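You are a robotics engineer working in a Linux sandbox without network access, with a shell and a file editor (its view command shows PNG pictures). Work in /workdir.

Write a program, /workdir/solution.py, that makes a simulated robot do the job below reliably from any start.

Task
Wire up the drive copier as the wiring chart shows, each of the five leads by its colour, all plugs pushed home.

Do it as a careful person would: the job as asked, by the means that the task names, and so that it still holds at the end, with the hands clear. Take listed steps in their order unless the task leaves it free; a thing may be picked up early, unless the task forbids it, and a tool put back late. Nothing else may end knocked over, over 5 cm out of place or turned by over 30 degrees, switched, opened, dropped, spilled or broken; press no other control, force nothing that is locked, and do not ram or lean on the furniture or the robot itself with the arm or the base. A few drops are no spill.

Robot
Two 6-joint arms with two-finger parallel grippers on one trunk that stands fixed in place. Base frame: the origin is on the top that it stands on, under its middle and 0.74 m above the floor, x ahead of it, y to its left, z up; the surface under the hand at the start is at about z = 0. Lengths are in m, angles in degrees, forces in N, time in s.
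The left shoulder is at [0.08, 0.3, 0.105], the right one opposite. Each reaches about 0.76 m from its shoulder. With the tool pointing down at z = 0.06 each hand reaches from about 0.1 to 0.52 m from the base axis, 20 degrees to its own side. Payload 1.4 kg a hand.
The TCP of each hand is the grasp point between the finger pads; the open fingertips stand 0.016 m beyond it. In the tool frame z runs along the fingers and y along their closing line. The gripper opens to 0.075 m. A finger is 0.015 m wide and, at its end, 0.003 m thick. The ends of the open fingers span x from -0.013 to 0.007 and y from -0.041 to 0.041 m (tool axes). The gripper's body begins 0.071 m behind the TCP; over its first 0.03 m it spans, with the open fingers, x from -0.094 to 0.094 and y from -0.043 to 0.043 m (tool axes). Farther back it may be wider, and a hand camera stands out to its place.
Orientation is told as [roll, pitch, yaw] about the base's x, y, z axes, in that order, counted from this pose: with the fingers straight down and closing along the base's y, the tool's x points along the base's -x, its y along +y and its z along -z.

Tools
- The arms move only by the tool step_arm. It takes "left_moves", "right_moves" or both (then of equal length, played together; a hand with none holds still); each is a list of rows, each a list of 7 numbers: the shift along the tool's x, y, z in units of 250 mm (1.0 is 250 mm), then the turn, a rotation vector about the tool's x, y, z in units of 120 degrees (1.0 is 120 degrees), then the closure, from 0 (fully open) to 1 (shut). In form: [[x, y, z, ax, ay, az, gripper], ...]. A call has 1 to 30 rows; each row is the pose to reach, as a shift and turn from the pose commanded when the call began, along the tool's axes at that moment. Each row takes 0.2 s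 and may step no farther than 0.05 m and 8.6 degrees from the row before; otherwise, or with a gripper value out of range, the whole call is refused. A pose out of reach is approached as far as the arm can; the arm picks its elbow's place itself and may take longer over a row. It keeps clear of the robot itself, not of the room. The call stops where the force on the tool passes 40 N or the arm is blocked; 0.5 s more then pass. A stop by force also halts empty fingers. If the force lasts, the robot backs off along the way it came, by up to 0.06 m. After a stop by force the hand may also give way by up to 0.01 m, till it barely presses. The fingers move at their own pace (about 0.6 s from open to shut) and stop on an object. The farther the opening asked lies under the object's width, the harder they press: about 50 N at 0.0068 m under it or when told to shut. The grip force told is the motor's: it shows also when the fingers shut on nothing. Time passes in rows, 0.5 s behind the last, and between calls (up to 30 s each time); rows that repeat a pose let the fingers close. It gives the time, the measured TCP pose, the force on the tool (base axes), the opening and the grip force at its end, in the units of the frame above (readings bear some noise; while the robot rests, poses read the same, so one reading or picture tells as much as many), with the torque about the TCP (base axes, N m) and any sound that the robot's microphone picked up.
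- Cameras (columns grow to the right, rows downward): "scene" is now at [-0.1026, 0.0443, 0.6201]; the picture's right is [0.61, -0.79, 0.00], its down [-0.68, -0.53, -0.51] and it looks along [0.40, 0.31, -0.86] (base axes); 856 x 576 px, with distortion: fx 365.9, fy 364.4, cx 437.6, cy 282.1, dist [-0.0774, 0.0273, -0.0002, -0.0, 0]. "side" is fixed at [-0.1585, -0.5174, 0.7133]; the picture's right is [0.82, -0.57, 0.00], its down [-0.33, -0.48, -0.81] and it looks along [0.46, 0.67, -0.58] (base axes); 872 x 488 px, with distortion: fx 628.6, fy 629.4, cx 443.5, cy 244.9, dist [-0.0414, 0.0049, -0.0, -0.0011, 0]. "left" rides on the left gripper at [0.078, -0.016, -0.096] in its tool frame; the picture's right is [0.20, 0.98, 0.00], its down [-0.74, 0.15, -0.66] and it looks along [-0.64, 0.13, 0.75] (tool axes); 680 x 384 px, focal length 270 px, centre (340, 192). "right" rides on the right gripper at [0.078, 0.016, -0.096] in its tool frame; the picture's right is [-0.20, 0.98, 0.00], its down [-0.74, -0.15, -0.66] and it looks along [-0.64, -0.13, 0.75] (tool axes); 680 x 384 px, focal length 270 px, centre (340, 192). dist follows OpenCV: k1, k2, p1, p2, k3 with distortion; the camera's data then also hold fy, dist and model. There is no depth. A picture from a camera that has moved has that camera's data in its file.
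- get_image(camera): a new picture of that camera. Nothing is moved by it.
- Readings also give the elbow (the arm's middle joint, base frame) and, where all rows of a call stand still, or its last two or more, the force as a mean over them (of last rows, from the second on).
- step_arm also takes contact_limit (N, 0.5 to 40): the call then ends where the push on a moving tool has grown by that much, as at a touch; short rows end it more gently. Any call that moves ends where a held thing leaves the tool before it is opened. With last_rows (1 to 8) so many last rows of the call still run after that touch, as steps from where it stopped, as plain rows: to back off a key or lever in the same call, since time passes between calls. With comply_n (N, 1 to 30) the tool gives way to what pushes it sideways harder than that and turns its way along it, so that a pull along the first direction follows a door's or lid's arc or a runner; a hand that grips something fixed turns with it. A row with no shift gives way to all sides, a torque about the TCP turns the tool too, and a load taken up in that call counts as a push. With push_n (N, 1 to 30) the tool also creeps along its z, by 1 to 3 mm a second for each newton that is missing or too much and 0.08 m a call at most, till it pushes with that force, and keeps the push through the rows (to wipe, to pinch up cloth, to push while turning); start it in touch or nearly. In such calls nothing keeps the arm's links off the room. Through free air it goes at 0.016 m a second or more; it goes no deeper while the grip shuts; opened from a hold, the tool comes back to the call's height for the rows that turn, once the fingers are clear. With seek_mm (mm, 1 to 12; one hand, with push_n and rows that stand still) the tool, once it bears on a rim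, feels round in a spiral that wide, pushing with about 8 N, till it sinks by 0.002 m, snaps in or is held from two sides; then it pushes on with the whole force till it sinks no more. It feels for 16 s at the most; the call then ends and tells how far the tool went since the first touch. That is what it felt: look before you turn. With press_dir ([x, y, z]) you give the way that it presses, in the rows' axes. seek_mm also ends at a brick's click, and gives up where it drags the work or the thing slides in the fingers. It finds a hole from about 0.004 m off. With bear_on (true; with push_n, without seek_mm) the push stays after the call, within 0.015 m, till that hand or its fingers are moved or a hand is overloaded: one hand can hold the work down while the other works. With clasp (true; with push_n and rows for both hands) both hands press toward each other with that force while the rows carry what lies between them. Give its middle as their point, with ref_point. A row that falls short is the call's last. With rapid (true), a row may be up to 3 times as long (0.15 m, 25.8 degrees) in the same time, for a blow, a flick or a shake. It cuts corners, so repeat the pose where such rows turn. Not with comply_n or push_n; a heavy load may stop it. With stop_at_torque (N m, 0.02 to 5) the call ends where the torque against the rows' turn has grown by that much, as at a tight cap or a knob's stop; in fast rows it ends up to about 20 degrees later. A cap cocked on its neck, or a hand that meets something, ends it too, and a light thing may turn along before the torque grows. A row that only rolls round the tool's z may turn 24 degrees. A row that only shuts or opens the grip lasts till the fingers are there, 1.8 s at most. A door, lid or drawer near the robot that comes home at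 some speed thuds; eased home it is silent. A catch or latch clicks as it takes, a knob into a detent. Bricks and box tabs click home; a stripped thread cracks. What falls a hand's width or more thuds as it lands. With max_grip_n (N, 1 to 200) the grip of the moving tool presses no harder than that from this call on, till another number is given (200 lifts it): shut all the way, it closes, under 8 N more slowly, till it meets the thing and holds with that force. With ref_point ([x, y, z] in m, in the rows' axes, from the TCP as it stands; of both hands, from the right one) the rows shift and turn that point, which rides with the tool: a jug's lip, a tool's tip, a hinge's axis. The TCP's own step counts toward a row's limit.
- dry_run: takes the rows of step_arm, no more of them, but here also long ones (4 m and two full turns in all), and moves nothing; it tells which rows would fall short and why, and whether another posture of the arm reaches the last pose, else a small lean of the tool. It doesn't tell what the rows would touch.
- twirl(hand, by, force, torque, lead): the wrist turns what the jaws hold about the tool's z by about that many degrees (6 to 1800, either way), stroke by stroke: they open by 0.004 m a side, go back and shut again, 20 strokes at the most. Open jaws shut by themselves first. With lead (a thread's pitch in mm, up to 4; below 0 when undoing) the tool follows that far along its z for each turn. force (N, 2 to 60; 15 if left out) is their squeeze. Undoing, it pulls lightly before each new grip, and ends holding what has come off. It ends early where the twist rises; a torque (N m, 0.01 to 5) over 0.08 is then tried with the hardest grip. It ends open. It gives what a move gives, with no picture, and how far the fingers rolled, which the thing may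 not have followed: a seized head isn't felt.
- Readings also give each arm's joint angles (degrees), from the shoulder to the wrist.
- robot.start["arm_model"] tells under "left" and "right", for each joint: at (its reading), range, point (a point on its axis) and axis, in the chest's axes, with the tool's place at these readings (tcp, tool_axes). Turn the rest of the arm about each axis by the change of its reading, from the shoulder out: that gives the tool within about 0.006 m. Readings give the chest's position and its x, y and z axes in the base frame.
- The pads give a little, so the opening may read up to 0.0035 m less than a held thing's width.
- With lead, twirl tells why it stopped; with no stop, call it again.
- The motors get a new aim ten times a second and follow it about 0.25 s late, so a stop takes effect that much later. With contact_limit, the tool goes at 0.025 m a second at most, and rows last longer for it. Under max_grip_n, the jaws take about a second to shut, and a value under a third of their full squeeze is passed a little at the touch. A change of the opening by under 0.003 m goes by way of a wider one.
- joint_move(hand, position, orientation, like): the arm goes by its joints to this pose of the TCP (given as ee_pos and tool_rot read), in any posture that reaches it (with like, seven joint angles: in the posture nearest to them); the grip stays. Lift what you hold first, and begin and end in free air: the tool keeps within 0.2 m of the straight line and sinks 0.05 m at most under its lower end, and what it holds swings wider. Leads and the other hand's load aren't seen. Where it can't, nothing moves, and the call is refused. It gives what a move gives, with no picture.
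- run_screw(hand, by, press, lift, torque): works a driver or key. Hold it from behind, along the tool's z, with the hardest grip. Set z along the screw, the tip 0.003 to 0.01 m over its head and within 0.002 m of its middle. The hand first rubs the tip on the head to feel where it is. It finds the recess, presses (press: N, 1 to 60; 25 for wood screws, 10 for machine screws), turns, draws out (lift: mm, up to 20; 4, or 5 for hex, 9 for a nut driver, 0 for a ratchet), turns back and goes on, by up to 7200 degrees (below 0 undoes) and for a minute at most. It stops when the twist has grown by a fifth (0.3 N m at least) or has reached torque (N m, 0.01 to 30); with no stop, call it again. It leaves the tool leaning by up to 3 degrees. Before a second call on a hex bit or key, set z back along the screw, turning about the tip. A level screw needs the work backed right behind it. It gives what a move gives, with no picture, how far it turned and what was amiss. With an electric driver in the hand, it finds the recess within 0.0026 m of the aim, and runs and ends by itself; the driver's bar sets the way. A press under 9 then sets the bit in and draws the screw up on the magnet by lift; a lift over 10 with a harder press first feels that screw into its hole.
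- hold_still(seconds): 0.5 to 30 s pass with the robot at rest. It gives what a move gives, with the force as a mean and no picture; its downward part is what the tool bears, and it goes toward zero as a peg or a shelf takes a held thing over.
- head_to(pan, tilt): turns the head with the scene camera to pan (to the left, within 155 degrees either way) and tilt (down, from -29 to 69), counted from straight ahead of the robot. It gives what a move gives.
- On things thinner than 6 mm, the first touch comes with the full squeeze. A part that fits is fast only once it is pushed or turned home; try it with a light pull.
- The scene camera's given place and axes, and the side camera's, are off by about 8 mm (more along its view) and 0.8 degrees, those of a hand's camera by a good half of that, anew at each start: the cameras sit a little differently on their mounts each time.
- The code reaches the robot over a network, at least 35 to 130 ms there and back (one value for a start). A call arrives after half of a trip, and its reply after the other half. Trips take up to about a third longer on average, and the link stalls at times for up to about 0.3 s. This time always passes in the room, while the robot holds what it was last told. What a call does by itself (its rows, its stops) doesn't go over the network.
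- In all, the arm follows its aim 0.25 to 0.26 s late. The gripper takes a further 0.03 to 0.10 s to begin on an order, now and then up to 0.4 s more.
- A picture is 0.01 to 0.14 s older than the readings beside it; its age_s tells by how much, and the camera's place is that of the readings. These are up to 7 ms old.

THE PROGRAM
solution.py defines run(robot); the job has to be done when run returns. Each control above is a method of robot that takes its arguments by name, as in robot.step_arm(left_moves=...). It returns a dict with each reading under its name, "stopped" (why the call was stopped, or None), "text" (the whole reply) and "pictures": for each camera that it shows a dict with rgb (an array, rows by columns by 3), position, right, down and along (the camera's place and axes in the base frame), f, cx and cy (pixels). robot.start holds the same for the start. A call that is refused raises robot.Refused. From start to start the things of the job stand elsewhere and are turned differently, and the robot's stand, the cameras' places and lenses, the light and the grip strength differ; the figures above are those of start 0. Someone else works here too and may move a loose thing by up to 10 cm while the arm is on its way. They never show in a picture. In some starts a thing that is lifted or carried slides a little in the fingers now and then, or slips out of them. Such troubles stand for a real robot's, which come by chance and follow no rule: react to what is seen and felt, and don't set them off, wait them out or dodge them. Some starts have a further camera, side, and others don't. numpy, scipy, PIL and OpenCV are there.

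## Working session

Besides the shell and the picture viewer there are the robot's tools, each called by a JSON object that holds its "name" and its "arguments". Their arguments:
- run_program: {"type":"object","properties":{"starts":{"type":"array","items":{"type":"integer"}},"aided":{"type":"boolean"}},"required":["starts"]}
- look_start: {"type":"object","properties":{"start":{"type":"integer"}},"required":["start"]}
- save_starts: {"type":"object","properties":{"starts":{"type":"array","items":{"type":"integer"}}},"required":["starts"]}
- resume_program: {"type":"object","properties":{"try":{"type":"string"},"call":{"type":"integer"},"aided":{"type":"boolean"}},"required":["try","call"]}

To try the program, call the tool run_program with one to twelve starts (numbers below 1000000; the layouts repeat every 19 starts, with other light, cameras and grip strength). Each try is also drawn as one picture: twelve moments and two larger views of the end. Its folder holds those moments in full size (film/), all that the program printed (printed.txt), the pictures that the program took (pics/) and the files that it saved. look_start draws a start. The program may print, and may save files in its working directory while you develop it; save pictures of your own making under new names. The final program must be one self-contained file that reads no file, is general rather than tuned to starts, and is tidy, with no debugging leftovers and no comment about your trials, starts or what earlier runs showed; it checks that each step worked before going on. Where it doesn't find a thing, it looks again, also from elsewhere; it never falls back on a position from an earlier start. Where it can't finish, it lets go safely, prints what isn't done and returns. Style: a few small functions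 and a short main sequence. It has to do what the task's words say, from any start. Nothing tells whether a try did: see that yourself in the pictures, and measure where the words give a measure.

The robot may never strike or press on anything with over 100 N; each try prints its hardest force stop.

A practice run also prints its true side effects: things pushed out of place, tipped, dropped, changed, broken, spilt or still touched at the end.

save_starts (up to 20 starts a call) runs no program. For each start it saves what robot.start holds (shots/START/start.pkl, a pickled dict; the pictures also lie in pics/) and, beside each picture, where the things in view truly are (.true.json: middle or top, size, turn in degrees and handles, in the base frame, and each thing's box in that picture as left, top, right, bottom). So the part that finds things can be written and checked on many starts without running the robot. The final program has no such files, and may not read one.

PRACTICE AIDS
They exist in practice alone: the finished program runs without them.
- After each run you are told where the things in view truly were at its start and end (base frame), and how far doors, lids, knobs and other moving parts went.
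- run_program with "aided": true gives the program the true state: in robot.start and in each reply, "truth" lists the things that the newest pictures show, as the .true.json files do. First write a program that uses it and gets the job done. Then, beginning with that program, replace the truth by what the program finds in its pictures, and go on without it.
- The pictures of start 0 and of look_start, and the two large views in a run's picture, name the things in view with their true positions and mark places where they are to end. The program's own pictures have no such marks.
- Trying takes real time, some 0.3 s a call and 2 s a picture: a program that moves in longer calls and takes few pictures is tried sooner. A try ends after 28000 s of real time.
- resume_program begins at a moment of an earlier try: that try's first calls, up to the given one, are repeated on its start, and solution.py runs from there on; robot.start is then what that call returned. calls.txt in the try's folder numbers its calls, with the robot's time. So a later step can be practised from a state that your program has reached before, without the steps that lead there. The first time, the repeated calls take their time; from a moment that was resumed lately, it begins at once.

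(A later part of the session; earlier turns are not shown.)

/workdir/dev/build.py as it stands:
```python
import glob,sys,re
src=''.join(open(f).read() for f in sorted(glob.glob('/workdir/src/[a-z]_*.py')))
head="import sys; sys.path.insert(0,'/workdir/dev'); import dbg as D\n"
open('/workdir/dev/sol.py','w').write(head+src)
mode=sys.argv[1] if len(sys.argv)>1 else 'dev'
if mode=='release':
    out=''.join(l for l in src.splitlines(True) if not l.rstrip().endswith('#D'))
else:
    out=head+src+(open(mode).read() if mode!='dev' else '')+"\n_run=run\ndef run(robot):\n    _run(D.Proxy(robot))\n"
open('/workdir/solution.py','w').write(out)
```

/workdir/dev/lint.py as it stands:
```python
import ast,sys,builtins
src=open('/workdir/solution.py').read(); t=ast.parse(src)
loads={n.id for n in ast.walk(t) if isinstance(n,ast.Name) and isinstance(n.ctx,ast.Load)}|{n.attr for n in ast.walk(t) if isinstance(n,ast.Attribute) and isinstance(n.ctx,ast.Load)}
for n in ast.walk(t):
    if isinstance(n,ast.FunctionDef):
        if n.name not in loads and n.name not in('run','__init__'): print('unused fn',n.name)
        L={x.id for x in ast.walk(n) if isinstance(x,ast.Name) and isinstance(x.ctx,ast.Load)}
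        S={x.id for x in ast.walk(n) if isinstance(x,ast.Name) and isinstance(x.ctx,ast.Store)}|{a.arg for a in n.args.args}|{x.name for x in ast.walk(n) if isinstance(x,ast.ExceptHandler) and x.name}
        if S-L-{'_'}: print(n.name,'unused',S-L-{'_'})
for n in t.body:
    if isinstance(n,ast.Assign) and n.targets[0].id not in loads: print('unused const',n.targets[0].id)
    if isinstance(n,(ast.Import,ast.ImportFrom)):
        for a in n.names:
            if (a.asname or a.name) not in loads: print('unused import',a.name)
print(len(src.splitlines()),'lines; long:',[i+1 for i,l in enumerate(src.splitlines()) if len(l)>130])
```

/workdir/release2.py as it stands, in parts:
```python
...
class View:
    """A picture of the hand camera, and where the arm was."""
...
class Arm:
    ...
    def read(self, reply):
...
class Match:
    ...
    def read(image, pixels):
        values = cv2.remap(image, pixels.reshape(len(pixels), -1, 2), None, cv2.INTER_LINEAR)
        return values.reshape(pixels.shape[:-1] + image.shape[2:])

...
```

View /workdir/view/a.png

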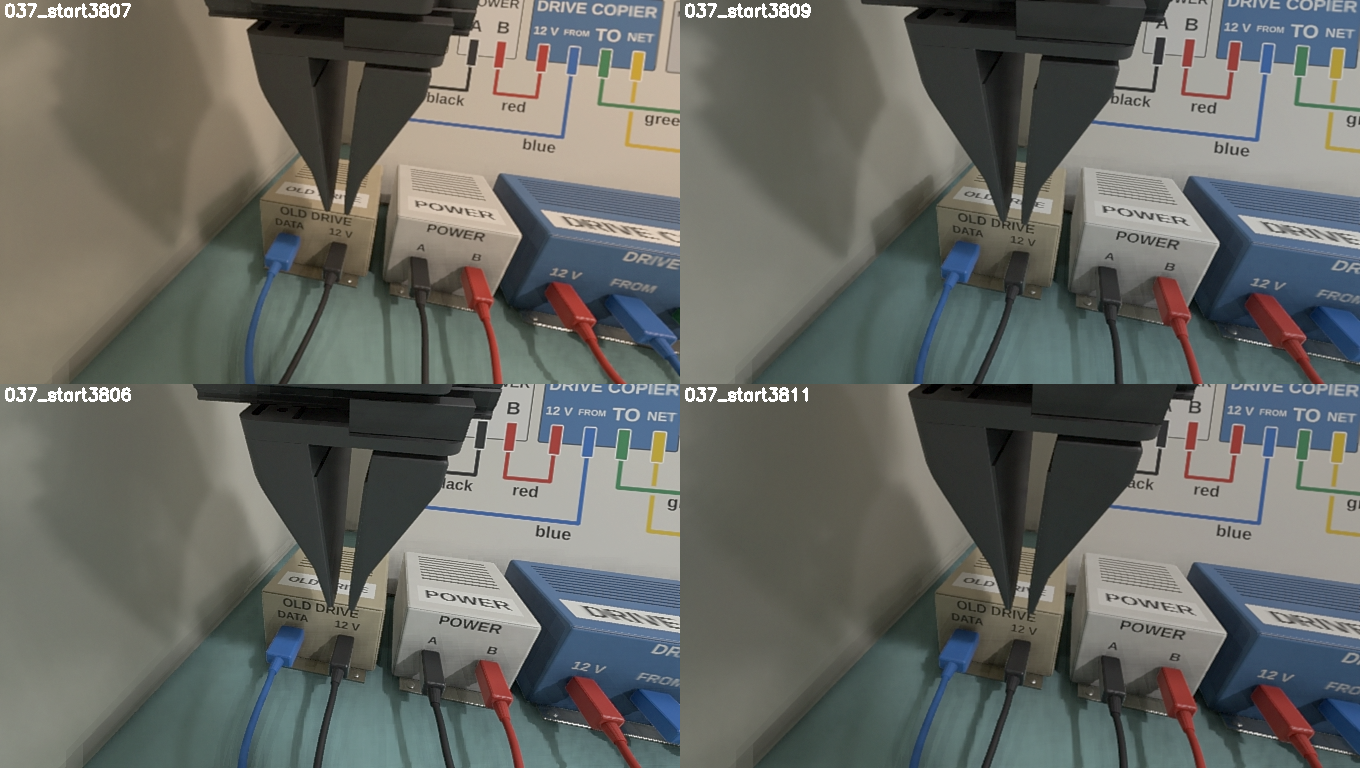

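```bash
cd /workdir && sed -n 1,400p solution.py
```

```text
"""Wire up the drive copier with the left arm, guided by its hand camera."""
import re
from contextlib import suppress
from dataclasses import dataclass
from itertools import product

import cv2
import numpy as np
from numpy.linalg import inv, norm
from scipy import ndimage
from scipy.optimize import least_squares
from scipy.spatial.transform import Rotation

MM = 0.001

# The sockets from left to right: the lead that the chart gives each, and its distance from the first.
CHART = ["blue", "black", "black", "red", "red", "blue", "green", "yellow", "green", "yellow"]
SOCKET_SPACING = np.array([0, 38, 94, 130, 184, 222, 260, 298, 367, 448]) * MM
SOCKET_HEIGHT = 25 * MM

# Length, width and height of a plug's body and of its metal nose.
DATA = np.array([[27.5, 17, 10], [9, 12, 4.5]]) * MM
POWER = np.array([[27.5, 12, 12], [9, 5.5, 5.5]]) * MM
NETWORK = np.array([[26.5, 15, 13], [12, 11.7, 8]]) * MM
LEAD_LENGTH = 0.4
SHAPE = {"blue": DATA, "green": DATA, "black": POWER, "red": POWER, "yellow": NETWORK}


class Trouble(Exception):
    """A step did not work."""


class OutOfReach(Trouble):
    """The arm cannot get to a pose."""


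# ---------------------------------------------------------------- geometry

def frame(rotation, position=(0, 0, 0)):
    matrix = np.eye(4)
    matrix[:3, :3], matrix[:3, 3] = rotation, position
    return matrix


def pose(position=(0, 0, 0), yaw=0, pitch=0, roll=0):
    return frame(Rotation.from_euler("xyz", [roll, pitch, yaw], degrees=True).as_matrix(), position)


def motion(vector):
    """The transform for a shift (mm) and a rotation vector (degrees)."""
    return frame(cv2.Rodrigues(np.radians(vector[3:6]))[0], np.asarray(vector[:3]) * MM)


def difference(first, second):
    """The motion vector that leads from the first pose to the second."""
    step = inv(first) @ second
    return np.r_[step[:3, 3] / MM, Rotation.from_matrix(step[:3, :3]).as_rotvec(degrees=True)]


def apply(transform, points):
    return np.asarray(points) @ transform[:3, :3].T + transform[:3, 3]


def heading(transform):
    return np.degrees(np.arctan2(transform[1, 0], transform[0, 0]))


def angles(transform):
    """Yaw, pitch and roll."""
    return Rotation.from_matrix(transform[:3, :3]).as_euler("xyz", degrees=True)[::-1]


def raised(transform, height):
    return pose([0, 0, height]) @ transform


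def cross(first, second):
    """Whether two lines on the table, each given by its ends, cross."""
    (a, b), (c, d) = first[:, :2], second[:, :2]
    return np.all(abs(np.linalg.lstsq(np.c_[b - a, c - d], c - a, rcond=None)[0] - 0.5) < 0.5)


def tame(residuals):
    """Let large residuals count for little in a least-squares fit."""
    return np.sign(residuals) * np.sqrt(np.log1p(residuals ** 2))


# The hand's frame lies at the fingertips' lowest edge, with x along a held plug and z up. The tool
# leans back in it, so that the fingers' sloping fronts stay clear of the boxes.
LEAN = 35
TOOL_DOWN = frame(np.diag([-1, 1, -1]))
TOOL_TO_HAND = pose([6.8 * MM, 0, 15.8 * MM]) @ inv(pose(pitch=-LEAN) @ TOOL_DOWN)
FULL_OPENING = 0.0752
AJAR = 7 * MM  # an opening that leaves the view free and pinches no cable
FINGER_EDGES = np.array([[[6.8, 2.7, 15.7], [6.8, 7.5, -11]], [[6.8, 7.5, -11], [7.2, 18.5, -38]],
                         [[-45, 1.9, -30], [-5.9, -0.6, 14]], [[6.8, 1.5, 15.7], [6.8, 2.1, 15.7]]]) * MM


@dataclass
class View:
    """A picture of the hand camera, and where the arm was."""
    rgb: np.ndarray
    focal: float
    centre: np.ndarray
    joints: np.ndarray
    opening: float
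    hand: np.ndarray
    mount: np.ndarray

    @property
    def camera(self):
        return self.hand @ self.mount

    def project(self, points, camera=None):
        local = apply(inv(self.camera if camera is None else camera), points)
        return local[..., :2] / np.maximum(local[..., 2:], MM) * self.focal + self.centre

    def rays(self, pixels):
        """Unit directions, in the camera's axes."""
        rays = np.c_[(pixels - self.centre) / self.focal, np.ones(len(pixels))]
        return rays / norm(rays, axis=1, keepdims=True)

    def on_level(self, pixels, height):
        camera = self.camera
        rays = self.rays(pixels) @ camera[:3, :3].T
        return camera[:3, 3] + rays * (height - camera[2, 3]) / np.minimum(rays[:, 2:], -0.01)

    def unhidden(self, margin=5):
        """The mask of the pixels that the gripper does not cover."""
        mask = np.ones(self.rgb.shape[:2], np.uint8)
        camera = TOOL_TO_HAND @ self.mount
        root = np.array([[20, 0, -68], [20, 27, -68], [-85, 2, -68]]) * MM
        tip = np.r_[FINGER_EDGES[0], FINGER_EDGES[2], [[7.5 * MM, 0, 15.7 * MM]]]
        for side, part in product((-1, 1), (tip, np.r_[FINGER_EDGES[1], tip[2:], root])):
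            outline = self.project((part + [0, self.opening / 2, 0]) * [1, side, 1], camera)
            cv2.fillConvexPoly(mask, cv2.convexHull(np.int32(outline.round())), 0)
        mask[int(self.project([[0.02, 0, -0.066]], camera)[0, 1]):] = 0
        return cv2.erode(mask, np.ones((margin, margin), np.uint8))

    def sample(self, points):
        """The colours seen at a grid of points, and where they are in sight."""
        pixels = np.float32(self.project(points))
        return (cv2.remap(self.rgb, pixels, None, cv2.INTER_CUBIC, borderMode=cv2.BORDER_REPLICATE),
                cv2.remap(self.unhidden(), pixels, None, cv2.INTER_NEAREST) > 0)


# ---------------------------------------------------------------- the arm

FRICTION_LAG = np.array([0.3, 0.35, 0.55, 0.38, 0.38, 0.3])  # about how far each joint trails its command
BASE_PLAY = 0.14
STIFFNESS = np.array([80, 80, 80, 10, 10, 10])  # N m per radian


def outstretched(swing, twist):
    """Joint angles that hold the hand well away from the arm's base."""
    return np.array([swing, 10, 105, 55, 90, twist])


class Arm:
    """The left arm, with the corrections that turn its readings into true poses."""

    def __init__(self, robot):
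        self.robot = robot
        model, chest = robot.start["arm_model"]["left"], np.array(robot.start["chest position"])
        self.rest, points, axes, self.limits = (np.delete(model[key], 2, 0) for key in ("at", "point", "axis", "range"))
        self.points, self.axes = points + chest, axes / norm(axes, axis=1, keepdims=True)
        self.rest_tool = frame(Rotation.from_matrix(np.transpose(model["tool_axes"])).as_matrix(), model["tcp"] + chest)
        self.offsets, self.base, self.to_hand = np.zeros(6), np.eye(4), TOOL_TO_HAND
        self.play, self.joints, self.lag, self.sag = np.zeros(6), self.rest, FRICTION_LAG.copy(), np.zeros(6)
        self.held, self.snapped = None, False
        self.read(robot.start)
        self.command, self.in_step, self.opening = self.tool, False, FULL_OPENING
        picture = robot.start["pictures"]["left"]
        axes = Rotation.from_matrix(np.c_[picture["right"], picture["down"], picture["along"]]).as_matrix()
        self.mount = inv(self.tool @ TOOL_TO_HAND) @ frame(axes, picture["position"])

    def call(self, control, **arguments):
        try:
            return getattr(self.robot, control)(**arguments)
        except self.robot.Refused as refusal:
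            raise Trouble(refusal) from refusal

    def read(self, reply):
        self.reply = reply
        self.snapped |= "snap" in reply["text"]
        self.tool = pose(reply["left_ee_pos"], *reply["left_tool_rot"][::-1]) @ TOOL_DOWN
        rounded = np.delete(reply["left_joint angles"], 2)
        joints = self.invert(self.tool, rounded)
        joints = rounded if joints is None else (joints + rounded) / 2
        self.play[0] = np.clip(self.play[0] + self.joints[0] - joints[0], -BASE_PLAY, BASE_PLAY)
        self.joints = joints

    def links(self, joints):
        """How each link has moved from its rest."""
        moved = [np.eye(4)]
        for axis, point, angle in zip(self.axes, self.points, np.radians(joints - self.rest)):
            turn = cv2.Rodrigues(axis * angle)[0]
            moved.append(moved[-1] @ frame(turn, point - turn @ point))
        return np.array(moved[1:])

    def hinges(self, links):
        """Each joint's axis, and a point on it."""
        axes, points = (np.einsum("nij,nj->ni", links[:, :3, :3], each) for each in (self.axes, self.points))
        return axes, points + links[:, :3, 3]

    def invert(self, tool, joints):
        """The joint angles at which the tool reads as this pose, or None."""
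        for _ in range(40):
            links = self.links(joints)
            now = links[-1] @ self.rest_tool
            error = np.r_[tool[:3, 3] - now[:3, 3], cv2.Rodrigues(tool[:3, :3] @ now[:3, :3].T)[0].ravel()]
            if abs(error).max() < 2e-5:
                return joints
            axes, points = self.hinges(links)
            step = np.degrees(np.linalg.lstsq(np.c_[np.cross(axes, now[:3, 3] - points), axes].T, error, rcond=None)[0])
            joints = joints + step / max(1, abs(step).max() / 15)
        return None

    def hand_at(self, joints):
        return self.base @ self.tool_at(joints + self.offsets) @ self.to_hand

    @property
    def hand(self):
        return self.hand_at(self.joints + self.play)

    def solve(self, hand):
        """The joint angles that bring the hand to this pose, or None."""
        tool = inv(self.base) @ hand @ inv(self.to_hand)
        x, y, _ = tool[:3, 3] - self.points[0]
        bearing = np.degrees(np.arctan2(y, x))
        twist = (heading(hand) - bearing + 180) % 360 - 180
        joints = self.invert(tool, outstretched(-bearing, twist))
        if joints is None:
            return None
        joints = joints - self.offsets
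        return joints if np.all((joints > self.limits[:, 0] + 1.5) & (joints < self.limits[:, 1] - 1.5)) else None

    def tool_at(self, joints):
        return self.links(joints)[-1] @ self.rest_tool

    def rows(self, commands):
        closure = float(np.clip(1 - self.opening / FULL_OPENING, 0, 1))
        steps = np.array([difference(self.command, tool) for tool in commands])
        for before, turn in zip(steps[:, 3:], steps[1:, 3:]):
            if norm(turn - before) > 240:  # past a half turn, keep going the same way round
                turn *= 1 - 360 / norm(turn)
        return [[*(step / np.repeat([250, 120], 3)).tolist(), closure] for step in steps]

    def reaches(self, *goals):
        """Whether the hand can go through these poses, however it gets to the first."""
        route = [self.solve(goal) for goal in goals]
        if any(joints is None for joints in route):
            return False
        lead_in = [outstretched(*turns) for turns in np.linspace(self.joints, route[0], 4)[:, [0, -1]]]
        verdict = self.call("dry_run", left_moves=self.rows(map(self.tool_at, lead_in + route)))["text"]
        return all(int(row) <= len(lead_in) for row in re.findall(r"\d+", verdict.split("(")[0]))

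    def restart(self, goal):
        """Go to a pose in free air by an absolute command, so that the commanded pose is known exactly."""
        joints = self.solve(goal)
        tool = self.tool_at(joints)
        self.read(self.call("joint_move", hand="left", position=tool[:3, 3].tolist(), like=np.insert(joints, 2, 0).tolist(),
                            orientation=angles(tool @ TOOL_DOWN)[::-1].tolist()))
        self.command, self.in_step = tool, True

    def send(self, commands):
        """Command the tool through these poses."""
        for first in range(0, len(commands), 30):
            batch = commands[first:first + 30]
            self.read(self.call("step_arm", left_moves=self.rows(batch)))
            self.command = batch[-1]
            if self.reply["stopped"] or "out of reach" in self.reply["text"]:
                self.command, self.in_step = self.tool, False
                raise Trouble(self.reply["stopped"]) if self.reply["stopped"] else OutOfReach("the arm fell short")

    def follow(self, route, stride):
        """Command the joints through these angles, the tool going stride mm a row."""
        commands = [self.command]
        for joints in route:
            start = commands[-1]
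            step = difference(start, self.tool_at(joints))
            count = int(max(norm(step[:3]) / stride, norm(step[3:]) / 8)) + 1
            commands += [start @ motion(step * row / count) for row in range(1, count + 1)]
        self.send(commands[1:])

    def move(self, *goals, stride=25):
        """Take the hand through these poses. The joints' lag and sag are made good, and learned from what is left."""
        route = [self.joints + self.play] + [self.solve(goal) for goal in goals]
        if any(joints is None for joints in route):
            raise OutOfReach("a pose is out of reach")
        ways = np.diff(route, axis=0)
        senses = np.clip(ways / 0.12, -1, 1)
        self.follow(route[1:] + self.sag + (self.lag + np.eye(6)[0] * BASE_PLAY) * senses, stride)
        left = route[-1] - self.joints - self.play
        if self.in_step and abs(left).max() < 1:
            left = left.clip(-0.4, 0.4) * (abs(ways[-1]) > 0.6)
            self.lag += 0.05 * left * senses[-1]
            self.sag += 0.1 * left

    def press(self, goal, point, push, forces):
        """Hold the hand at a pose, and spring the joints so that they push at a point with one force after another."""
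        joints = self.solve(goal)
        if joints is None:
            raise OutOfReach("the socket is out of reach")
        axes, points = self.hinges(self.base @ self.links(joints + self.offsets))
        spring = np.degrees(np.cross(axes, point - points) @ push / STIFFNESS)
        try:
            self.follow([joints + self.sag + spring * force for force in forces], stride=25)
        except Trouble as stop:
            if "blocked" not in str(stop):
                raise

    def settle(self, goal, tolerance, tries=5):
        """Move the hand until it reads within the tolerance (mm, along its axes) of the goal."""
        for _ in range(tries):
            error = abs(difference(goal, self.hand))
            if np.all(error[:3] < tolerance) and error[3:].max() < 1.5:
                break
            if error[:3].max() > 8:
                raise Trouble("something holds the hand back")
            self.move(goal, stride=3)

    def grip(self, opening):
        self.opening = opening
        self.send([self.command] * 4)
        return self.reply["left_opening"]

    def look(self):
        picture = self.call("get_image", camera="left")["pictures"]["left"]
        view = View(np.ascontiguousarray(picture["rgb"]), picture["f"], np.array([picture["cx"], picture["cy"]]) - 0.5,
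                    self.joints + self.play, self.reply["left_opening"], self.hand, self.mount)
        return view


# ---------------------------------------------------------------- calibration

def edge_points(view, edges, camera, count):
    """Pixels along 3D edges, and the edges' normals in the picture."""
    share = np.linspace(0.15, 0.85, count)[:, None]
    pixels = view.project(edges[:, :1] * (1 - share) + edges[:, 1:] * share, camera)
    along = pixels[:, -1] - pixels[:, 0]
    normals = along[:, ::-1] * [1, -1] / np.maximum(norm(along, axis=1, keepdims=True), 1e-9)
    return pixels.reshape(-1, 2), normals.repeat(count, 0)


def values_at(image, pixels):
    return ndimage.map_coordinates(image, [pixels[..., 1], pixels[..., 0]], order=1, mode="nearest")


def steepest_rise(image, pixels, normals, reach):
    """Where the image rises most along each normal, and by how much."""
    steps = np.arange(-reach - 1, reach + 1.1, 0.25)
    profile = values_at(image, pixels[:, None] + normals[:, None] * steps[:, None])
    rise = ndimage.gaussian_filter1d(profile[:, 8:] - profile[:, :-8], 1.5, mode="nearest")
    return pixels + normals * steps[4 + rise.argmax(1), None], rise.max(1)


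def fit_mount(views):
    """How the camera sits on the hand, from the outline of the dark fingers."""
    view = views[0]
    image = ndimage.gaussian_filter(np.mean([each.rgb.max(2) for each in views], 0), 0.6)
    finger = FINGER_EDGES + [0, view.opening / 2, 0]
    edges = apply(inv(TOOL_TO_HAND), np.r_[finger, finger[:, ::-1] * [1, -1, 1]])

    def outline(change):
        return edge_points(view, edges, view.mount @ motion(change), 10)

    def contrast(change):
        pixels, normals = outline(change)
        return np.minimum(values_at(image, pixels + 3 * normals) - values_at(image, pixels - 3 * normals), 20).sum()

    shifts = product(np.arange(-13.5, 14, 1.5), range(-12, 13, 2), range(-21, 22, 3), [0], [0], [0])
    change = np.array(max(shifts, key=contrast), float)
    for reach in (4, 2, 1.5):
        pixels, normals = outline(change)
        found, _ = steepest_rise(image, pixels, normals, reach)
        change = least_squares(lambda x: np.r_[tame(((outline(x)[0] - found) * normals).sum(1) / 0.4),
                                               x[:3] / 5, x[3:] / 0.25], change).x
    return view.mount @ motion(change)


# ---------------------------------------------------------------- the sockets

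# The row's frame lies on the table under the first socket, with x into the boxes.
HOLES = np.c_[0 * SOCKET_SPACING, -SOCKET_SPACING, 0 * SOCKET_SPACING + SOCKET_HEIGHT]
CELL = 0.5 * MM
FRONTS = np.dstack(np.broadcast_arrays(0, np.arange(0.05, -0.5, -CELL), np.arange(0.065, -0.01, -CELL)[:, None]))
HOLE_CELLS = np.int32(((FRONTS[0, 0] - HOLES)[:, :0:-1] / CELL).round())


def flatten(view, row):
    """The boxes' fronts as seen head-on, and where they are in sight."""
    colours, seen = view.sample(apply(row, FRONTS))
    return np.float32(colours.mean(2) + colours.max(2)) / 2, seen


def summit(scores):
    """The row and column of the highest score, to a fraction of a cell."""
    row, column = np.unravel_index(scores[1:-1, 1:-1].argmax(), np.subtract(scores.shape, 2)) + np.ones(2, int)
    lines = scores[row - 1:row + 2, column], scores[row, column - 1:column + 2]
```

```bash
cd /workdir && sed -n 400,690p solution.py
```

```text
    lines = scores[row - 1:row + 2, column], scores[row, column - 1:column + 2]
    return np.add([row, column], [np.clip((c - a) / max(4 * b - 2 * a - 2 * c, 1e-6), -1, 1) for a, b, c in lines])


def around(cell, rows, columns):
    return np.s_[cell[0] - rows:cell[0] + rows + 1, cell[1] - columns:cell[1] + columns + 1]


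def front_points(cells):
    return FRONTS[0, 0] - np.c_[np.zeros(len(cells)), np.reshape(cells, (-1, 2))[:, ::-1]] * CELL


def hole_scores(image, seen, colour):
    """How much each place looks like the dark hole for this colour's plug."""
    z, y = np.mgrid[-14:15, -19:20] * CELL
    _, width, height = SHAPE[colour][1] + MM
    hole = np.hypot(y, z) <= width / 2 if SHAPE[colour] is POWER else (abs(y) <= width / 2) & (abs(z) <= height / 2)
    scores = cv2.matchTemplate(image, ndimage.gaussian_filter(1 - np.float32(hole), 1), cv2.TM_CCOEFF_NORMED)
    return np.pad(scores, ((14, 14), (19, 19))).clip(0) * ndimage.minimum_filter(seen, hole.shape)


def sight_holes(view, row):
    """The holes' pixels near where the row is expected, and how well each one matches."""
    image, seen = flatten(view, row)
    scores = [hole_scores(image, seen, colour) for colour in CHART]
    pattern = sum(ndimage.maximum_filter(each[around(cell, 50, 50)], 9) ** 3 for each, cell in zip(scores, HOLE_CELLS))
    cells = HOLE_CELLS + np.int32(summit(ndimage.gaussian_filter(pattern, 2))) - 50
    windows = [each[around(cell, 10, 10)] for each, cell in zip(scores, cells)]
    cells = cells + np.array([summit(window) for window in windows]) - 10
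    return view.project(apply(row, front_points(cells))), np.array([window.max() for window in windows])


def dark_spots(view):
    """How much each pixel looks like the middle of a small dark spot."""
    shade = np.log(view.rgb.max(2) + 10.0)
    yy, xy, xx = (ndimage.gaussian_filter(shade, 2, order) for order in ((2, 0), (1, 1), (0, 2)))
    return np.sqrt((xx * yy - xy ** 2).clip(0)) * (xx > 0) * view.unhidden()


def find_row(view):
    """Look for dark spots that are spaced like the sockets. Gives the row's frame as this view has it, or None."""
    spots = dark_spots(view)
    nearby = ndimage.gaussian_filter(np.sqrt(ndimage.maximum_filter(spots, 5)), 1)
    peaks = np.argwhere(spots == ndimage.maximum_filter(spots, 7))
    eye = view.camera[:3, 3]
    places = view.on_level(peaks[np.argsort(-spots[tuple(peaks.T)])[:120], ::-1], SOCKET_HEIGHT) - eye
    places = places[norm(places, axis=1) < 0.7]
    guesses = []
    for (left, right), slant in product(((1, 8), (2, 7), (3, 9), (0, 5), (2, 8)), np.arange(0.85, 1.16, 0.03)):
        span = (places[None] * slant - places[:, None]) / (SOCKET_SPACING[right] - SOCKET_SPACING[left])
        scale = norm(span, axis=2)
        pairs = np.nonzero((abs(scale - 1.05) < 0.3) & (span[..., 1] < -0.5))
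        holes = places[pairs[0], None] + span[pairs][:, None] * (SOCKET_SPACING - SOCKET_SPACING[left])[:, None]
        guesses.append(eye + holes / scale[pairs][:, None, None])
    guesses = np.vstack(guesses)
    for holes in guesses[np.argsort(-values_at(nearby, view.project(guesses)).sum(1))[:20]]:
        x, y, z = (holes[0] - holes[-1]) / SOCKET_SPACING[-1]
        row = pose(holes[0], np.degrees(np.arctan2(-x, y)), roll=np.degrees(np.arcsin(z))) @ pose(-HOLES[0])
        if np.sum(sight_holes(view, row)[1] > 0.7) >= 8:
            return row
    return None


JOINT_DOUBT = np.array([0.01, 0.7, 0.7, 3, 1.5, 2])  # how far off the joints may read, in degrees
JOINT_SLACK = np.array([0.07, 0.07, 0.07, 0.15, 0.15, 0.15])  # and how much that changes between poses
HAND_DOUBT = np.array([0.8, 0.6, 0.8, 0.25, 0.25, 0.25])


def calibrate(arm, row, sightings):
    """Fit the arm's corrections to the holes as seen in several views. Gives the row's frame."""
    def correct(x):
        arm.offsets, arm.to_hand = x[:6] * JOINT_DOUBT, TOOL_TO_HAND @ motion(x[6:12] * HAND_DOUBT)
        arm.base = pose([0, 0, x[12] * 5 * MM])
        for (view, _, _), slack in zip(sightings, x[16:].reshape(-1, 6)):
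            view.hand = arm.hand_at(view.joints + slack * JOINT_SLACK)
        return pose([*row[:2, 3] + x[13:15] / 10, 0], heading(row) + x[15] * 20)

    def residuals(x):
        holes = apply(correct(x), HOLES)
        misses = np.vstack([(view.project(holes) - pixels)[scores > 0.75] for view, pixels, scores in sightings])
        return np.r_[x, 4 * misses.ravel() / (1 + 4 * misses.ravel() ** 2) ** 0.25]

    fit = least_squares(residuals, np.zeros(16 + 6 * len(sightings)), ftol=1e-4)
    if np.sum(abs(fit.fun[len(fit.x):]) < 2) < 6 * len(sightings):
        raise Trouble("the views of the sockets do not agree")
    return correct(fit.x)


class Sockets:
    """The row of sockets: where it is, and what the boxes' fronts look like."""

    def __init__(self, arm):
        self.row, sightings = self.search(arm), []
        stations = [(-0.1, -0.27, 0.13, 10, 0), (-0.04, -0.44, 0.09, 20, 0), (-0.04, -0.36, 0.08, -10, 0),
                    (-0.07, -0.33, 0.05, 0, 30), (-0.04, -0.2, 0.08, 10, 0), (-0.04, -0.04, 0.08, -15, 0),
                    (-0.07, -0.08, 0.05, 0, 30), (-0.09, -0.14, 0.05, 45, 0), (-0.09, -0.3, 0.05, -40, 0)]
        for station in [None] + stations:
            if station:
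                arm.move(self.row @ pose(station[:3], *station[3:]))
            view = arm.look()
            sightings.append((view, *sight_holes(view, self.row)))
            if len(sightings) in (1, 2, 3, 5, len(stations) + 1):
                self.row = calibrate(arm, self.row, sightings)
        images, weights = np.swapaxes([flatten(view, self.row) for view, _, _ in sightings], 0, 1)
        weights = ndimage.gaussian_filter(ndimage.minimum_filter(weights, (1, 13, 13)), (0, 2, 2))
        weights /= [norm(apply(self.row, FRONTS) - view.camera[:3, 3], axis=2) ** 4 for view, _, _ in sightings]
        self.fronts = np.float32(np.average(images, 0, weights + 1e-9))
        lettering = np.zeros(self.fronts.shape, np.uint8)
        lettering[20:100, 60:-60] = 1
        corners = cv2.goodFeaturesToTrack(np.log(self.fronts + 10), 70, 0.03, 14, mask=lettering, blockSize=13)
        self.landmarks = np.int32(corners[:, 0, ::-1])
        colours, seen = sightings[0][0].sample(apply(self.row, TABLE))
        self.mat = np.median(tints(colours[seen]), 0)

    @staticmethod
    def search(arm):
        for position, yaw in product([(0.28, 0.4, 0.12), (0.24, 0.34, 0.13), (0.24, 0.46, 0.13)], (0, -20, 20)):
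            arm.move(pose(position, yaw))
            row = find_row(arm.look())
            if row is not None:
                return row
        raise Trouble("the sockets are not in sight")

    def mouth(self, index):
        return self.row @ pose(HOLES[index])

    def locate(self, view):
        """Correct a view's pose by the holes and labels that it shows. Gives the view."""
        image, seen = flatten(view, self.row)
        cells, shifts = [], []
        for cell in self.landmarks:
            if seen[around(cell, 9, 12)].all():
                scores = cv2.matchTemplate(image[around(cell, 19, 22)], self.fronts[around(cell, 9, 12)], cv2.TM_CCOEFF_NORMED)
                if scores.max() > 0.8:
                    cells.append(cell)
                    shifts.append(summit(scores) - 10)
        if len(cells) >= 4:
            points = apply(self.row, front_points(cells))
            pixels = view.project(apply(self.row, front_points(np.add(cells, shifts))))
            fit = least_squares(lambda x: np.r_[x[:3] / 0.8, x[3:] / 0.25, 2 * tame(
                (view.project(points, view.hand @ motion(x) @ view.mount) - pixels).ravel() / 0.5)], np.zeros(6))
            view.hand = view.hand @ motion(fit.x)
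        return view


def sight_fingers(arm):
    """Find how the camera sits on the hand, then nearly close the fingers."""
    arm.opening = FULL_OPENING
    arm.move(pose([0.24, 0.43, 0.12], 30, 30))
    arm.restart(pose([0.22, 0.45, 0.12], 40, 30))
    views = [arm.look()]
    for position, yaw in (((0.22, 0.4, 0.1), 10), ((0.22, 0.33, 0.1), -20)):
        arm.move(pose(position, yaw, 30))
        views.append(arm.look())
    arm.mount, arm.opening = fit_mount(views), AJAR


def get_bearings(arm):
    """Calibrate the camera and the arm, and find the sockets."""
    for _ in range(3):
        with suppress(Trouble):
            sight_fingers(arm)
            return Sockets(arm)
    raise Trouble("the sockets cannot be found")


# ---------------------------------------------------------------- seeing the plugs

# Each colour's palest and deepest tint: log red/green and log blue/green, less the mat's.
TINTS = {"red": ((0.75, -0.03), (1.6, -0.15)), "yellow": ((0.38, -0.55), (0.5, -1.9)),
         "green": ((0.02, -0.15), (-0.75, -0.55)), "blue": ((0.1, 0.28), (-0.45, 0.68)),
         "black": ((0.22, 0), (0.3, 0)), "mat": ((-0.06, 0), (0.05, 0))}
TABLE = np.dstack(np.broadcast_arrays(np.arange(-0.38, -0.012, 0.002), np.arange(-0.7, 0.07, 0.002)[:, None], 0))
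# The edges of a cube: the two faces that meet in each, and points along it.
EDGE_FACES = np.array([np.insert(signs, axis, 0) for axis in range(3) for signs in product((-1, 1), repeat=2)])
EDGE_POINTS = (EDGE_FACES[:, None] + (EDGE_FACES == 0)[:, None] * np.linspace(-0.72, 0.72, 7)[:, None]) / 2
CORE_POINTS = np.array(list(product((-0.35, 0, 0.35), (-0.3, 0.3), (-0.3, 0.3))))
RING = np.array([[np.cos(angle), np.sin(angle), 0] for angle in np.radians(range(0, 360, 10))])
TAIL_POINTS = np.outer(np.arange(-20, -36, -3), [MM, 0, 0])


def tints(rgb):
    shade = np.log(rgb + np.float32(8))
    return shade[..., ::2] - shade[..., 1:2]


def colour_map(view, colour, mat):
    """How much each pixel looks like a lead of this colour, from 0 to 1."""
    rgb = cv2.GaussianBlur(np.float32(view.rgb), (0, 0), 0.7)
    tint, (pale, deep) = tints(rgb) - mat, np.float32(TINTS[colour])
    nearest = pale + ((tint - pale) @ (deep - pale) / norm(deep - pale) ** 2).clip(0, 1)[..., None] * (deep - pale)
    likeness = 1.5 - norm(tint - nearest, axis=2) / (0.05 + 0.25 * norm(nearest, axis=2))
    if colour == "black":
        shade = np.log(rgb.max(2) + 8)
        likeness = np.minimum(likeness, cv2.morphologyEx(shade, cv2.MORPH_BLACKHAT, np.ones((61, 61))) / 0.35)
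    return np.float32(likeness.clip(0, 1))


def motions(vectors):
    frames = np.tile(np.eye(4), (len(vectors), 1, 1))
    frames[:, :3, :3], frames[:, :3, 3] = Rotation.from_rotvec(vectors[:, 3:], degrees=True).as_matrix(), vectors[:, :3] * MM
    return frames


def best_pose(rate, start, spread, pull=0.0, rounds=14):
    """The pose that is rated best, searched within about spread (mm, degrees) of start and pulled toward it."""
    chance = np.random.default_rng(0)
    free = np.flatnonzero(spread)
    axes = np.diag(spread)[free]
    mean, covariance = np.zeros(len(free)), np.eye(len(free))
    for count in [900] + [250] * rounds:
        trials = chance.multivariate_normal(mean, covariance, count)
        best = trials[np.argsort(pull * (trials ** 2).sum(1) - rate(start @ motions(trials @ axes)))[:25]]
        mean, covariance = best.mean(0), 0.25 * covariance + 0.85 * np.cov(best.T)
    return start @ motion(best[:5].mean(0) @ axes)


class Match:
    """Rates poses of a plug by how well its body fits a view. A held plug's poses are in the hand's frame."""

    def __init__(self, view, colour, mat, held=False):
        self.view, self.size = view, SHAPE[colour][0] - 0.6 * MM
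        self.camera = view.mount if held else view.camera
        self.rgb = cv2.GaussianBlur(np.float32(view.rgb), (0, 0), 0.6)
        self.likeness = colour_map(view, colour, mat) * (1 if held else view.unhidden())
        self.in_sight = ~(held & (EDGE_FACES[:, 1] < 0) & (EDGE_FACES[:, 0] >= 0))

    def pixels(self, poses, points):
        placed = points.reshape(-1, 3) @ poses[:, :3, :3].swapaxes(1, 2) + poses[:, None, :3, 3]
        return np.float32(self.view.project(placed, self.camera)).reshape(-1, *points.shape[:-1], 2)

    @staticmethod
    def read(image, pixels):
        values = cv2.remap(image, pixels.reshape(len(pixels), -1, 2), None, cv2.INTER_LINEAR)
        return values.reshape(pixels.shape[:-1] + image.shape[2:])

    def terms(self, poses):
        """From 0 to 1: how sharp the edges are, and the lead's colour inside the body, around it and behind it."""
        edges, core = self.pixels(poses, EDGE_POINTS * self.size), self.pixels(poses, CORE_POINTS * self.size)
        normals = (edges[:, :, -1] - edges[:, :, 0])[..., ::-1] * np.float32([1, -1])
        lengths = norm(normals, axis=2) + 1e-6
        outward = np.sign((normals * (edges[:, :, 3] - core.mean(1, keepdims=True))).sum(2))
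        normals = (normals * (outward / lengths)[..., None])[:, :, None]
        eye = np.einsum("nij,ni->nj", poses[:, :3, :3], self.camera[:3, 3] - poses[:, :3, 3])
        faces_seen = (EDGE_FACES * eye[:, None] > self.size / 2).sum(2) * self.in_sight
        step = norm(self.read(self.rgb, edges + 0.8 * normals) - self.read(self.rgb, edges - 0.8 * normals), axis=3)
        return (np.average((step / (step + 15)).mean(2), 1, lengths * np.choose(faces_seen, [1e-6, 1, 0.5])),
                self.read(self.likeness, core).mean(1),
                np.average(self.read(self.likeness, edges + 2.5 * normals).mean(2), 1, lengths * (faces_seen == 1) + 1e-6),
                self.read(self.likeness, self.pixels(poses, TAIL_POINTS)).mean(1))

    def rough(self, poses):
        return np.dot([1, 1, -1, 0.5], self.terms(poses))

    def fine(self, poses):
        return np.dot([1, 0.3, -0.3, 0], self.terms(poses))


def spot_plugs(view, colour, sockets):
    """The plugs of this colour that a view shows lying on the table, as (score, pose)."""
    match, height = Match(view, colour, sockets.mat), SHAPE[colour][0, 2] / 2
    pixels = np.argwhere(np.ones(match.likeness.shape))[:, ::-1]
    match.likeness.ravel()[apply(inv(sockets.row), view.on_level(pixels, height))[:, 0] > -4 * MM] = 0  # the boxes
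    places = apply(sockets.row, TABLE + [0, 0, height])
    bulk = ndimage.gaussian_filter(match.read(match.likeness, np.float32(view.project(places))), 2.5)
    bulk *= norm(places - view.camera[:3, 3], axis=2) < 2.3 * view.camera[2, 3]
    peaks = np.nonzero((bulk == ndimage.maximum_filter(bulk, 15)) & (bulk > 0.45))
    ground = colour_map(view, "mat", sockets.mat) - match.likeness
    found = []
    for place in places[peaks][np.argsort(-bulk[peaks])[:12]]:
        if match.read(ground, match.pixels(pose(place)[None], RING * 28 * MM)).mean() < 0.15:
            continue
        plugs = np.array([best_pose(match.rough, pose(place, yaw), [4, 4, 0, 0, 0, 30], rounds=4) for yaw in (0, 90, 180, 270)])
        plug = best_pose(match.rough, plugs[match.rough(plugs).argmax()], [9, 1.5, 0, 0, 0, 6], rounds=4)
        plug = best_pose(match.fine, plug, [1.5, 1, 0, 0, 0, 4], rounds=5)[None]
        if match.read(view.unhidden(1), match.pixels(plug, EDGE_POINTS * match.size * 1.2)).mean() > 0.97:
            found.append((match.rough(plug)[0] + match.read(ground, match.pixels(plug, RING * 24 * MM)).mean() / 2, plug[0]))
    return found


# ---------------------------------------------------------------- moving about

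WALL = 0.074  # the room between the first socket and the wall
LANE = -0.11  # the free way along the row, between the boxes and the arm's base
BOX_HEIGHT = 0.075
ARM_FOOT = np.array([0.05, 0.11])  # how far the plate that the arm stands on extends from its axis
HOVER = 0.045
# The corners of the fingers, the gripper's body and the camera, in the hand's frame.
GRIPPER = apply(inv(TOOL_TO_HAND), MM * np.array([
    *product((0,), (-16, 16), (10,)), *product((7,), (-31, 31), (-38,)),
    *product((-94, 30), (-43, 43), (-71,)), *product((60, 96), (-41, 9), (-80, -115))]))
```

```bash
cd /workdir && sed -n 690,925p solution.py
```

```text
    *product((-94, 30), (-43, 43), (-71,)), *product((60, 96), (-41, 9), (-80, -115))]))


def past_wall(arm, sockets, hand):
    """How far the wrist's housing or the gripper would stand beyond the wall."""
    joints = arm.solve(hand)
    if joints is None:
        return np.inf
    axes, points = arm.hinges(inv(sockets.row) @ arm.base @ arm.links(joints + arm.offsets))
    housing = points[4, 1] + 0.0475 * axes[4, 1] + 0.031 * np.sqrt(1 - axes[4, 1] ** 2)
    return max(housing, apply(inv(sockets.row) @ hand, GRIPPER)[:, 1].max()) - WALL


def in_boxes(sockets, hand):
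    x, y, z = apply(inv(sockets.row) @ hand, GRIPPER).T
    return np.any((x > -2 * MM) & (z < BOX_HEIGHT) & (y > HOLES[-1, 1] - 0.05))


def has_room(arm, sockets, hand):
    """Whether the hand can come down to a pose, clear of the boxes, the wall and the arm's own base."""
    if in_boxes(sockets, hand) or past_wall(arm, sockets, hand) > 0:
        return False
    inward = pose((arm.points[0] - hand[:3, 3]) * [0.04, 0.04, 0]) @ hand
    return arm.reaches(raised(inward, max(0, HOVER + 5 * MM - hand[2, 3])), raised(inward, 0.015), inward, hand)


def coordinates(arm, hand):
    """Position, yaw, pitch and roll, with the yaw as near to the arm's bearing as can be."""
    bearing = np.degrees(np.arctan2(*(hand[:3, 3] - arm.points[0])[1::-1]))
    yaw, pitch, roll = angles(hand)
    return np.r_[hand[:3, 3], (yaw - bearing + 180) % 360 - 180 + bearing, pitch, roll]


def way_to(arm, sockets, goal, berth):
    """Poses that lead up from the hand and along the lane to above a goal, giving the arm's base some berth."""
    first, last = (coordinates(arm, raised(hand, max(0, HOVER - hand[2, 3]))) for hand in (arm.hand, goal))
    distance = norm(last[:2] - first[:2])
    route = []
    for share in np.linspace(0, 1, 2 + int(max(distance / 0.045, abs(last[3] - first[3]) / 15))):
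        here, midway = first + share * (last - first), min(1, 4 * share, 4 - 4 * share)
        swerve = np.clip(distance / 0.1 - 0.7, 0, 1) * (LANE - apply(inv(sockets.row), here[:3])[0])
        wide = min(1, 4 - 4 * share) * berth
        here[:3] += sockets.row[:3, 0] * (midway * swerve + wide)
        here[4] += min(1, wide / 0.05) * max(0, LEAN - here[4])
        excess = past_wall(arm, sockets, pose(here[:3], *here[3:]))
        if excess < np.inf:
            route.append(pose(here[:3] - sockets.row[:3, 1] * max(0, excess + 0.05 * min(share, 1 - share)), *here[3:]))
    return route


def regain_step(arm, sockets, goal):
    """After a stop, get into free air on the way to a goal, and restart the arm there."""
    for hand in way_to(arm, sockets, goal, 0.02):
        if arm.reaches(hand, raised(hand, 0.01)):
            arm.move(hand)
            arm.restart(raised(hand, 0.01))
            return


def travel(arm, sockets, goal):
    """Take the hand up, along the lane and down to a pose."""
    for berth in (0, 0.015, 0.03, 0.05, 0.08):
        with suppress(OutOfReach):
            if not arm.in_step:
                regain_step(arm, sockets, goal)
            route = way_to(arm, sockets, goal, berth)
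            if not any(in_boxes(sockets, hand) for hand in route if berth) and arm.reaches(*route, goal):
                arm.move(*route, goal)
                return
    raise OutOfReach("there is no way to a pose")


# ---------------------------------------------------------------- taking a plug

# Where the hand goes to look over the table: x, y and yaw. The first four show nearly all of it.
LOOKOUTS = [pose([x, y, 0.11], yaw, LEAN) for x, y, yaw in (
    (0.2, 0.18, -60), (0.17, 0.14, 20), (0.2, 0.46, 20), (0.26, 0.46, 120), (0.17, 0.46, 40), (0.2, 0.18, -80),
    (0.17, 0.46, -20), (0.23, 0.18, -20), (0.29, 0.54, 70), (0.29, 0.2, -75), (0.23, 0.34, -70),
    (0.31, 0.33, 0), (0.31, 0.46, 0))]
GRIP_BACK = 7 * MM  # the fingertips hold a plug this far behind the middle of its body
GRIP_HEIGHT = 3.5 * MM
STRIP = np.outer([30, 20, 10, 0, -10, -20, -35, -55], [MM, 0, 0])  # along a plug and the start of its cable


def loose_plugs(arm, sockets, view, colour, expected=None):
    """The loose plugs of this colour in a view. One that lies where it is expected need not look as good."""
    found = spot_plugs(view, colour, sockets)
    found = [(score + 0.4 * (expected is not None and norm(plug[:3, 3] - expected) < 0.02), plug) for score, plug in found
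             if (inv(sockets.row) @ plug)[0, 3] < -15 * MM and any(abs(plug[:2, 3] - arm.points[0, :2]) > ARM_FOOT)]
    return [plug for score, plug in sorted(found, key=lambda each: -each[0])[:2] if score > 1.8]


def nearest(plugs, place):
    return min(plugs, key=lambda plug: norm(plug[:3, 3] - place))


def look_from(arm, sockets, hand):
    travel(arm, sockets, hand)
    return sockets.locate(arm.look())


def find_plug(arm, sockets, colour, place):
    """Look over the table for the loose plug of this colour that is nearest to a place."""
    def awkwardness(lookout):
        x, y, _ = apply(inv(lookout @ pose(pitch=-LEAN)), place)
        return np.hypot(x - 0.03, y) + 0.2 * (x < -0.03) + 0.1 * (x > 0.06 and abs(y) < 0.05)

    arm.opening, plugs = AJAR, []
    for lookout in sorted(LOOKOUTS, key=awkwardness):
        plugs += loose_plugs(arm, sockets, look_from(arm, sockets, lookout), colour)
        if any(norm(plug[:3, 3] - place) < 0.18 for plug in plugs):
            break
    if not plugs:
        raise Trouble(f"no loose {colour} plug is in sight")
    return nearest(plugs, place)


def hold_on(plug):
    return pose([*plug[:2, 3], GRIP_HEIGHT], heading(plug)) @ pose([-GRIP_BACK, 0, 0])


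def plan_grasp(arm, sockets, plug):
    """The hand's pose on a plug: leaning and from behind, as the sockets need it, or else in any way that has room.
    Also gives the plug's pose once the shutting fingers have turned it square to them."""
    ways = product((0, 180), (0, -12, 12), (0, -6, 18, 35, 50), (0, 10, -10, 20, -20))
    for flip, roll, pitch, turn in sorted(ways, key=lambda way: (way[0], way[2] > 0)):
        skew = pose([0, 0, abs(roll) / 15 * MM], turn, roll=roll)
        hand = hold_on(plug) @ skew @ pose(yaw=flip) @ pose([-pitch / 7 * MM, 0, 0], pitch=pitch)
        if has_room(arm, sockets, hand):
            return hand, plug @ skew
    raise OutOfReach("the plug is out of reach")


def lower(arm, hand):
    """Bring the hand down to a pose, ever more slowly."""
    arm.move(*(raised(hand, height * MM) for height in (25, 14, 10, 7, 4, 2, 0)), stride=10)


def grasp(arm, colour, hand, plug):
    """Lower the open fingers round a plug and shut them."""
    lower(arm, hand)
    arm.settle(hand, [1.5, 1.5, 0.7], tries=3)
    opening = arm.grip(0)
    if opening > 7 * MM:
        arm.held = inv(arm.hand) @ plug
        arm.held[1, 3] = 0
    if not 0 < SHAPE[colour][0, 1] - opening < 2.7 * MM:
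        raise Trouble("the fingers did not close squarely on the plug")


def pick(arm, sockets, colour, plug):
    """Grasp a loose plug, and draw it back from under any cable that lies across it."""
    for _ in range(4):
        hand, squared = plan_grasp(arm, sockets, plug)
        arm.opening = SHAPE[colour][0, 1] + (7 + norm(difference(plug, squared)) / 4) * MM
        ahead = raised(hand @ pose([max(0, angles(hand)[1] - 15) * MM, 0, max(0, angles(hand)[1] - 15) * MM]), HOVER)
        view = look_from(arm, sockets, ahead if has_room(arm, sockets, ahead) else raised(hand, HOVER))
        plugs = loose_plugs(arm, sockets, view, colour, plug[:3, 3])
        if not plugs:
            raise Trouble("the plug is no longer there")
        expected, plug = plug, nearest(plugs, plug[:3, 3])
        if abs(difference(expected, plug)).max() < 15:
            break
    else:
        raise Trouble("the plug is not where it seemed to be")
    hand, squared = plan_grasp(arm, sockets, plug)
    if norm(difference(arm.hand, hand)[3:]) > 25:
        travel(arm, sockets, raised(hand, HOVER))
    grasp(arm, colour, hand, squared)
    way = [raised(hand, 9 * MM), pose([0, 0, 0.018] - plug[:3, 0] * 0.035) @ hand]
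    arm.move(*(way if has_room(arm, sockets, way[1]) else way[:1]), stride=7)


def release(arm):
    arm.held = None
    arm.grip(min(arm.reply["left_opening"], 0.02) + 9 * MM)
    arm.move(raised(arm.hand, 0.02), raised(arm.hand, 0.05), stride=12)


def lay_near(arm, sockets, colour, spot):
    """Lay the held plug on a bare strip of the mat near a pose, where it can be grasped from behind. Gives its pose."""
    view = look_from(arm, sockets, pose([*spot[:2, 3], 0.08], np.clip(heading(spot @ inv(arm.held)), -90, 45), 25))
    bare = Match.read(colour_map(view, "mat", sockets.mat), np.float32(view.project(apply(sockets.row, TABLE)))) > 0.3
    seen = view.sample(apply(sockets.row, TABLE))[1]
    clearance = np.minimum(ndimage.distance_transform_edt(bare | ~seen, 2), np.where(seen, 20, 10))
    shifts = np.array(list(product(range(-60, 61, 12), range(-60, 61, 12), [0], [0], [0], range(-60, 61, 20))))
    plugs = pose([*spot[:2, 3], SHAPE[colour][0, 2] / 2 + MM], heading(spot)) @ motions(shifts)
    strips = np.array([apply(inv(sockets.row) @ plug, STRIP) for plug in plugs])
    merit = values_at(clearance, (strips - TABLE[0, 0])[..., :2] / (2 * MM)).mean(1) - norm(shifts, axis=1) / 20
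    ranked = plugs[np.argsort(-merit)]
    for plug in (*ranked[:100], *ranked[100::3]):
        hand = plug @ inv(arm.held)
        if all(has_room(arm, sockets, each) for each in (*(hold_on(plug) @ pose([x, 0, 0]) for x in (0.03, -0.01)), hand)):
            travel(arm, sockets, raised(hand, HOVER))
            lower(arm, hand)
            release(arm)
            return plug
    raise Trouble("there is no room to lay the plug down")


def set_down(arm, sockets, colour):
    """Lay the held plug down toward the lane, turned somewhat toward the boxes. Gives its pose there."""
    plug = inv(sockets.row) @ arm.hand @ arm.held
    x, y = np.clip(LANE, plug[0, 3] - 0.08, plug[0, 3] + 0.08), np.clip(plug[1, 3], -0.5, -0.08)
    return lay_near(arm, sockets, colour, sockets.row @ pose([x, y, 0], 0.6 * heading(plug)))


def take(arm, sockets, colour, plug):
    """Grasp a plug so that it can be plugged in, moving it first if need be."""
    for _ in range(3):
        pick(arm, sockets, colour, plug)
        if abs(angles(arm.held)).max() < 8:
            return
        plug = set_down(arm, sockets, colour)
    raise Trouble("the plug cannot be grasped from behind")


def draw_out(arm, sockets, _):
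    """Pull a loose lead by its right plug until its left plug is out from under the leads on the left."""
    arm.move(raised(arm.hand, 0.04), sockets.row @ pose([LANE, -0.67, 0.08], -90) @ inv(arm.held))


def lay_aside(arm, sockets, index):
    """Pull a loose lead by its right plug out of the way of the leads on the left."""
    spot = sockets.row @ pose([-0.18, -0.64, 0.007], -90)
    arm.move(raised(arm.hand, 0.03), raised(spot @ inv(arm.held), HOVER))
    lay_near(arm, sockets, CHART[index], spot)


# ---------------------------------------------------------------- plugging in

STANDOFF = 13 * MM
ACROSS = np.array([0, MM, MM])


def tip_of(colour):
```

```bash
cd /workdir && grep -n -A8 "def look(self)" src/b_arm.py
```

```text
183:    def look(self):
184-        picture = self.call("get_image", camera="left")["pictures"]["left"]
185-        view = View(np.ascontiguousarray(picture["rgb"]), picture["f"], np.array([picture["cx"], picture["cy"]]) - 0.5,
186-                    self.joints + self.play, self.reply["left_opening"], self.hand, self.mount)
187-        D.view(view)  #D
188-        return view
189-
190-
```

```bash
cd /workdir && python3 - <<'E'
p='src/b_arm.py'; s=open(p).read()
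s=s.replace('''        view = View(np.ascontiguousarray''','''        return View(np.ascontiguousarray''')
s=s.replace('''        D.view(view)  #D
        return view
''','''    plain_look = look  #D
    def look(self):  #D
        view = self.plain_look()  #D
        D.view(view)  #D
        return view  #D
''')
open(p,'w').write(s)
E
python3 dev/build.py release && python3 dev/lint.py && diff release2.py solution.py; cp solution.py release3.py; python3 -c "
import solution; print('imports ok')
print([s%19 for s in [3812,3813,3814,3815,3816,3817,3818,570001,665004,760005,855008,950014]])"; grep -n -i -E "open\(|pickle|imwrite|truth|debug|start [0-9]|trial run" solution.py
```

```text
1150 lines; long: []
330c330
<         view = View(np.ascontiguousarray(picture["rgb"]), picture["f"], np.array([picture["cx"], picture["cy"]]) - 0.5,
---
>         return View(np.ascontiguousarray(picture["rgb"]), picture["f"], np.array([picture["cx"], picture["cy"]]) - 0.5,
332d331
<         return view
imports ok
[12, 13, 14, 15, 16, 17, 18, 1, 4, 5, 8, 14]
```

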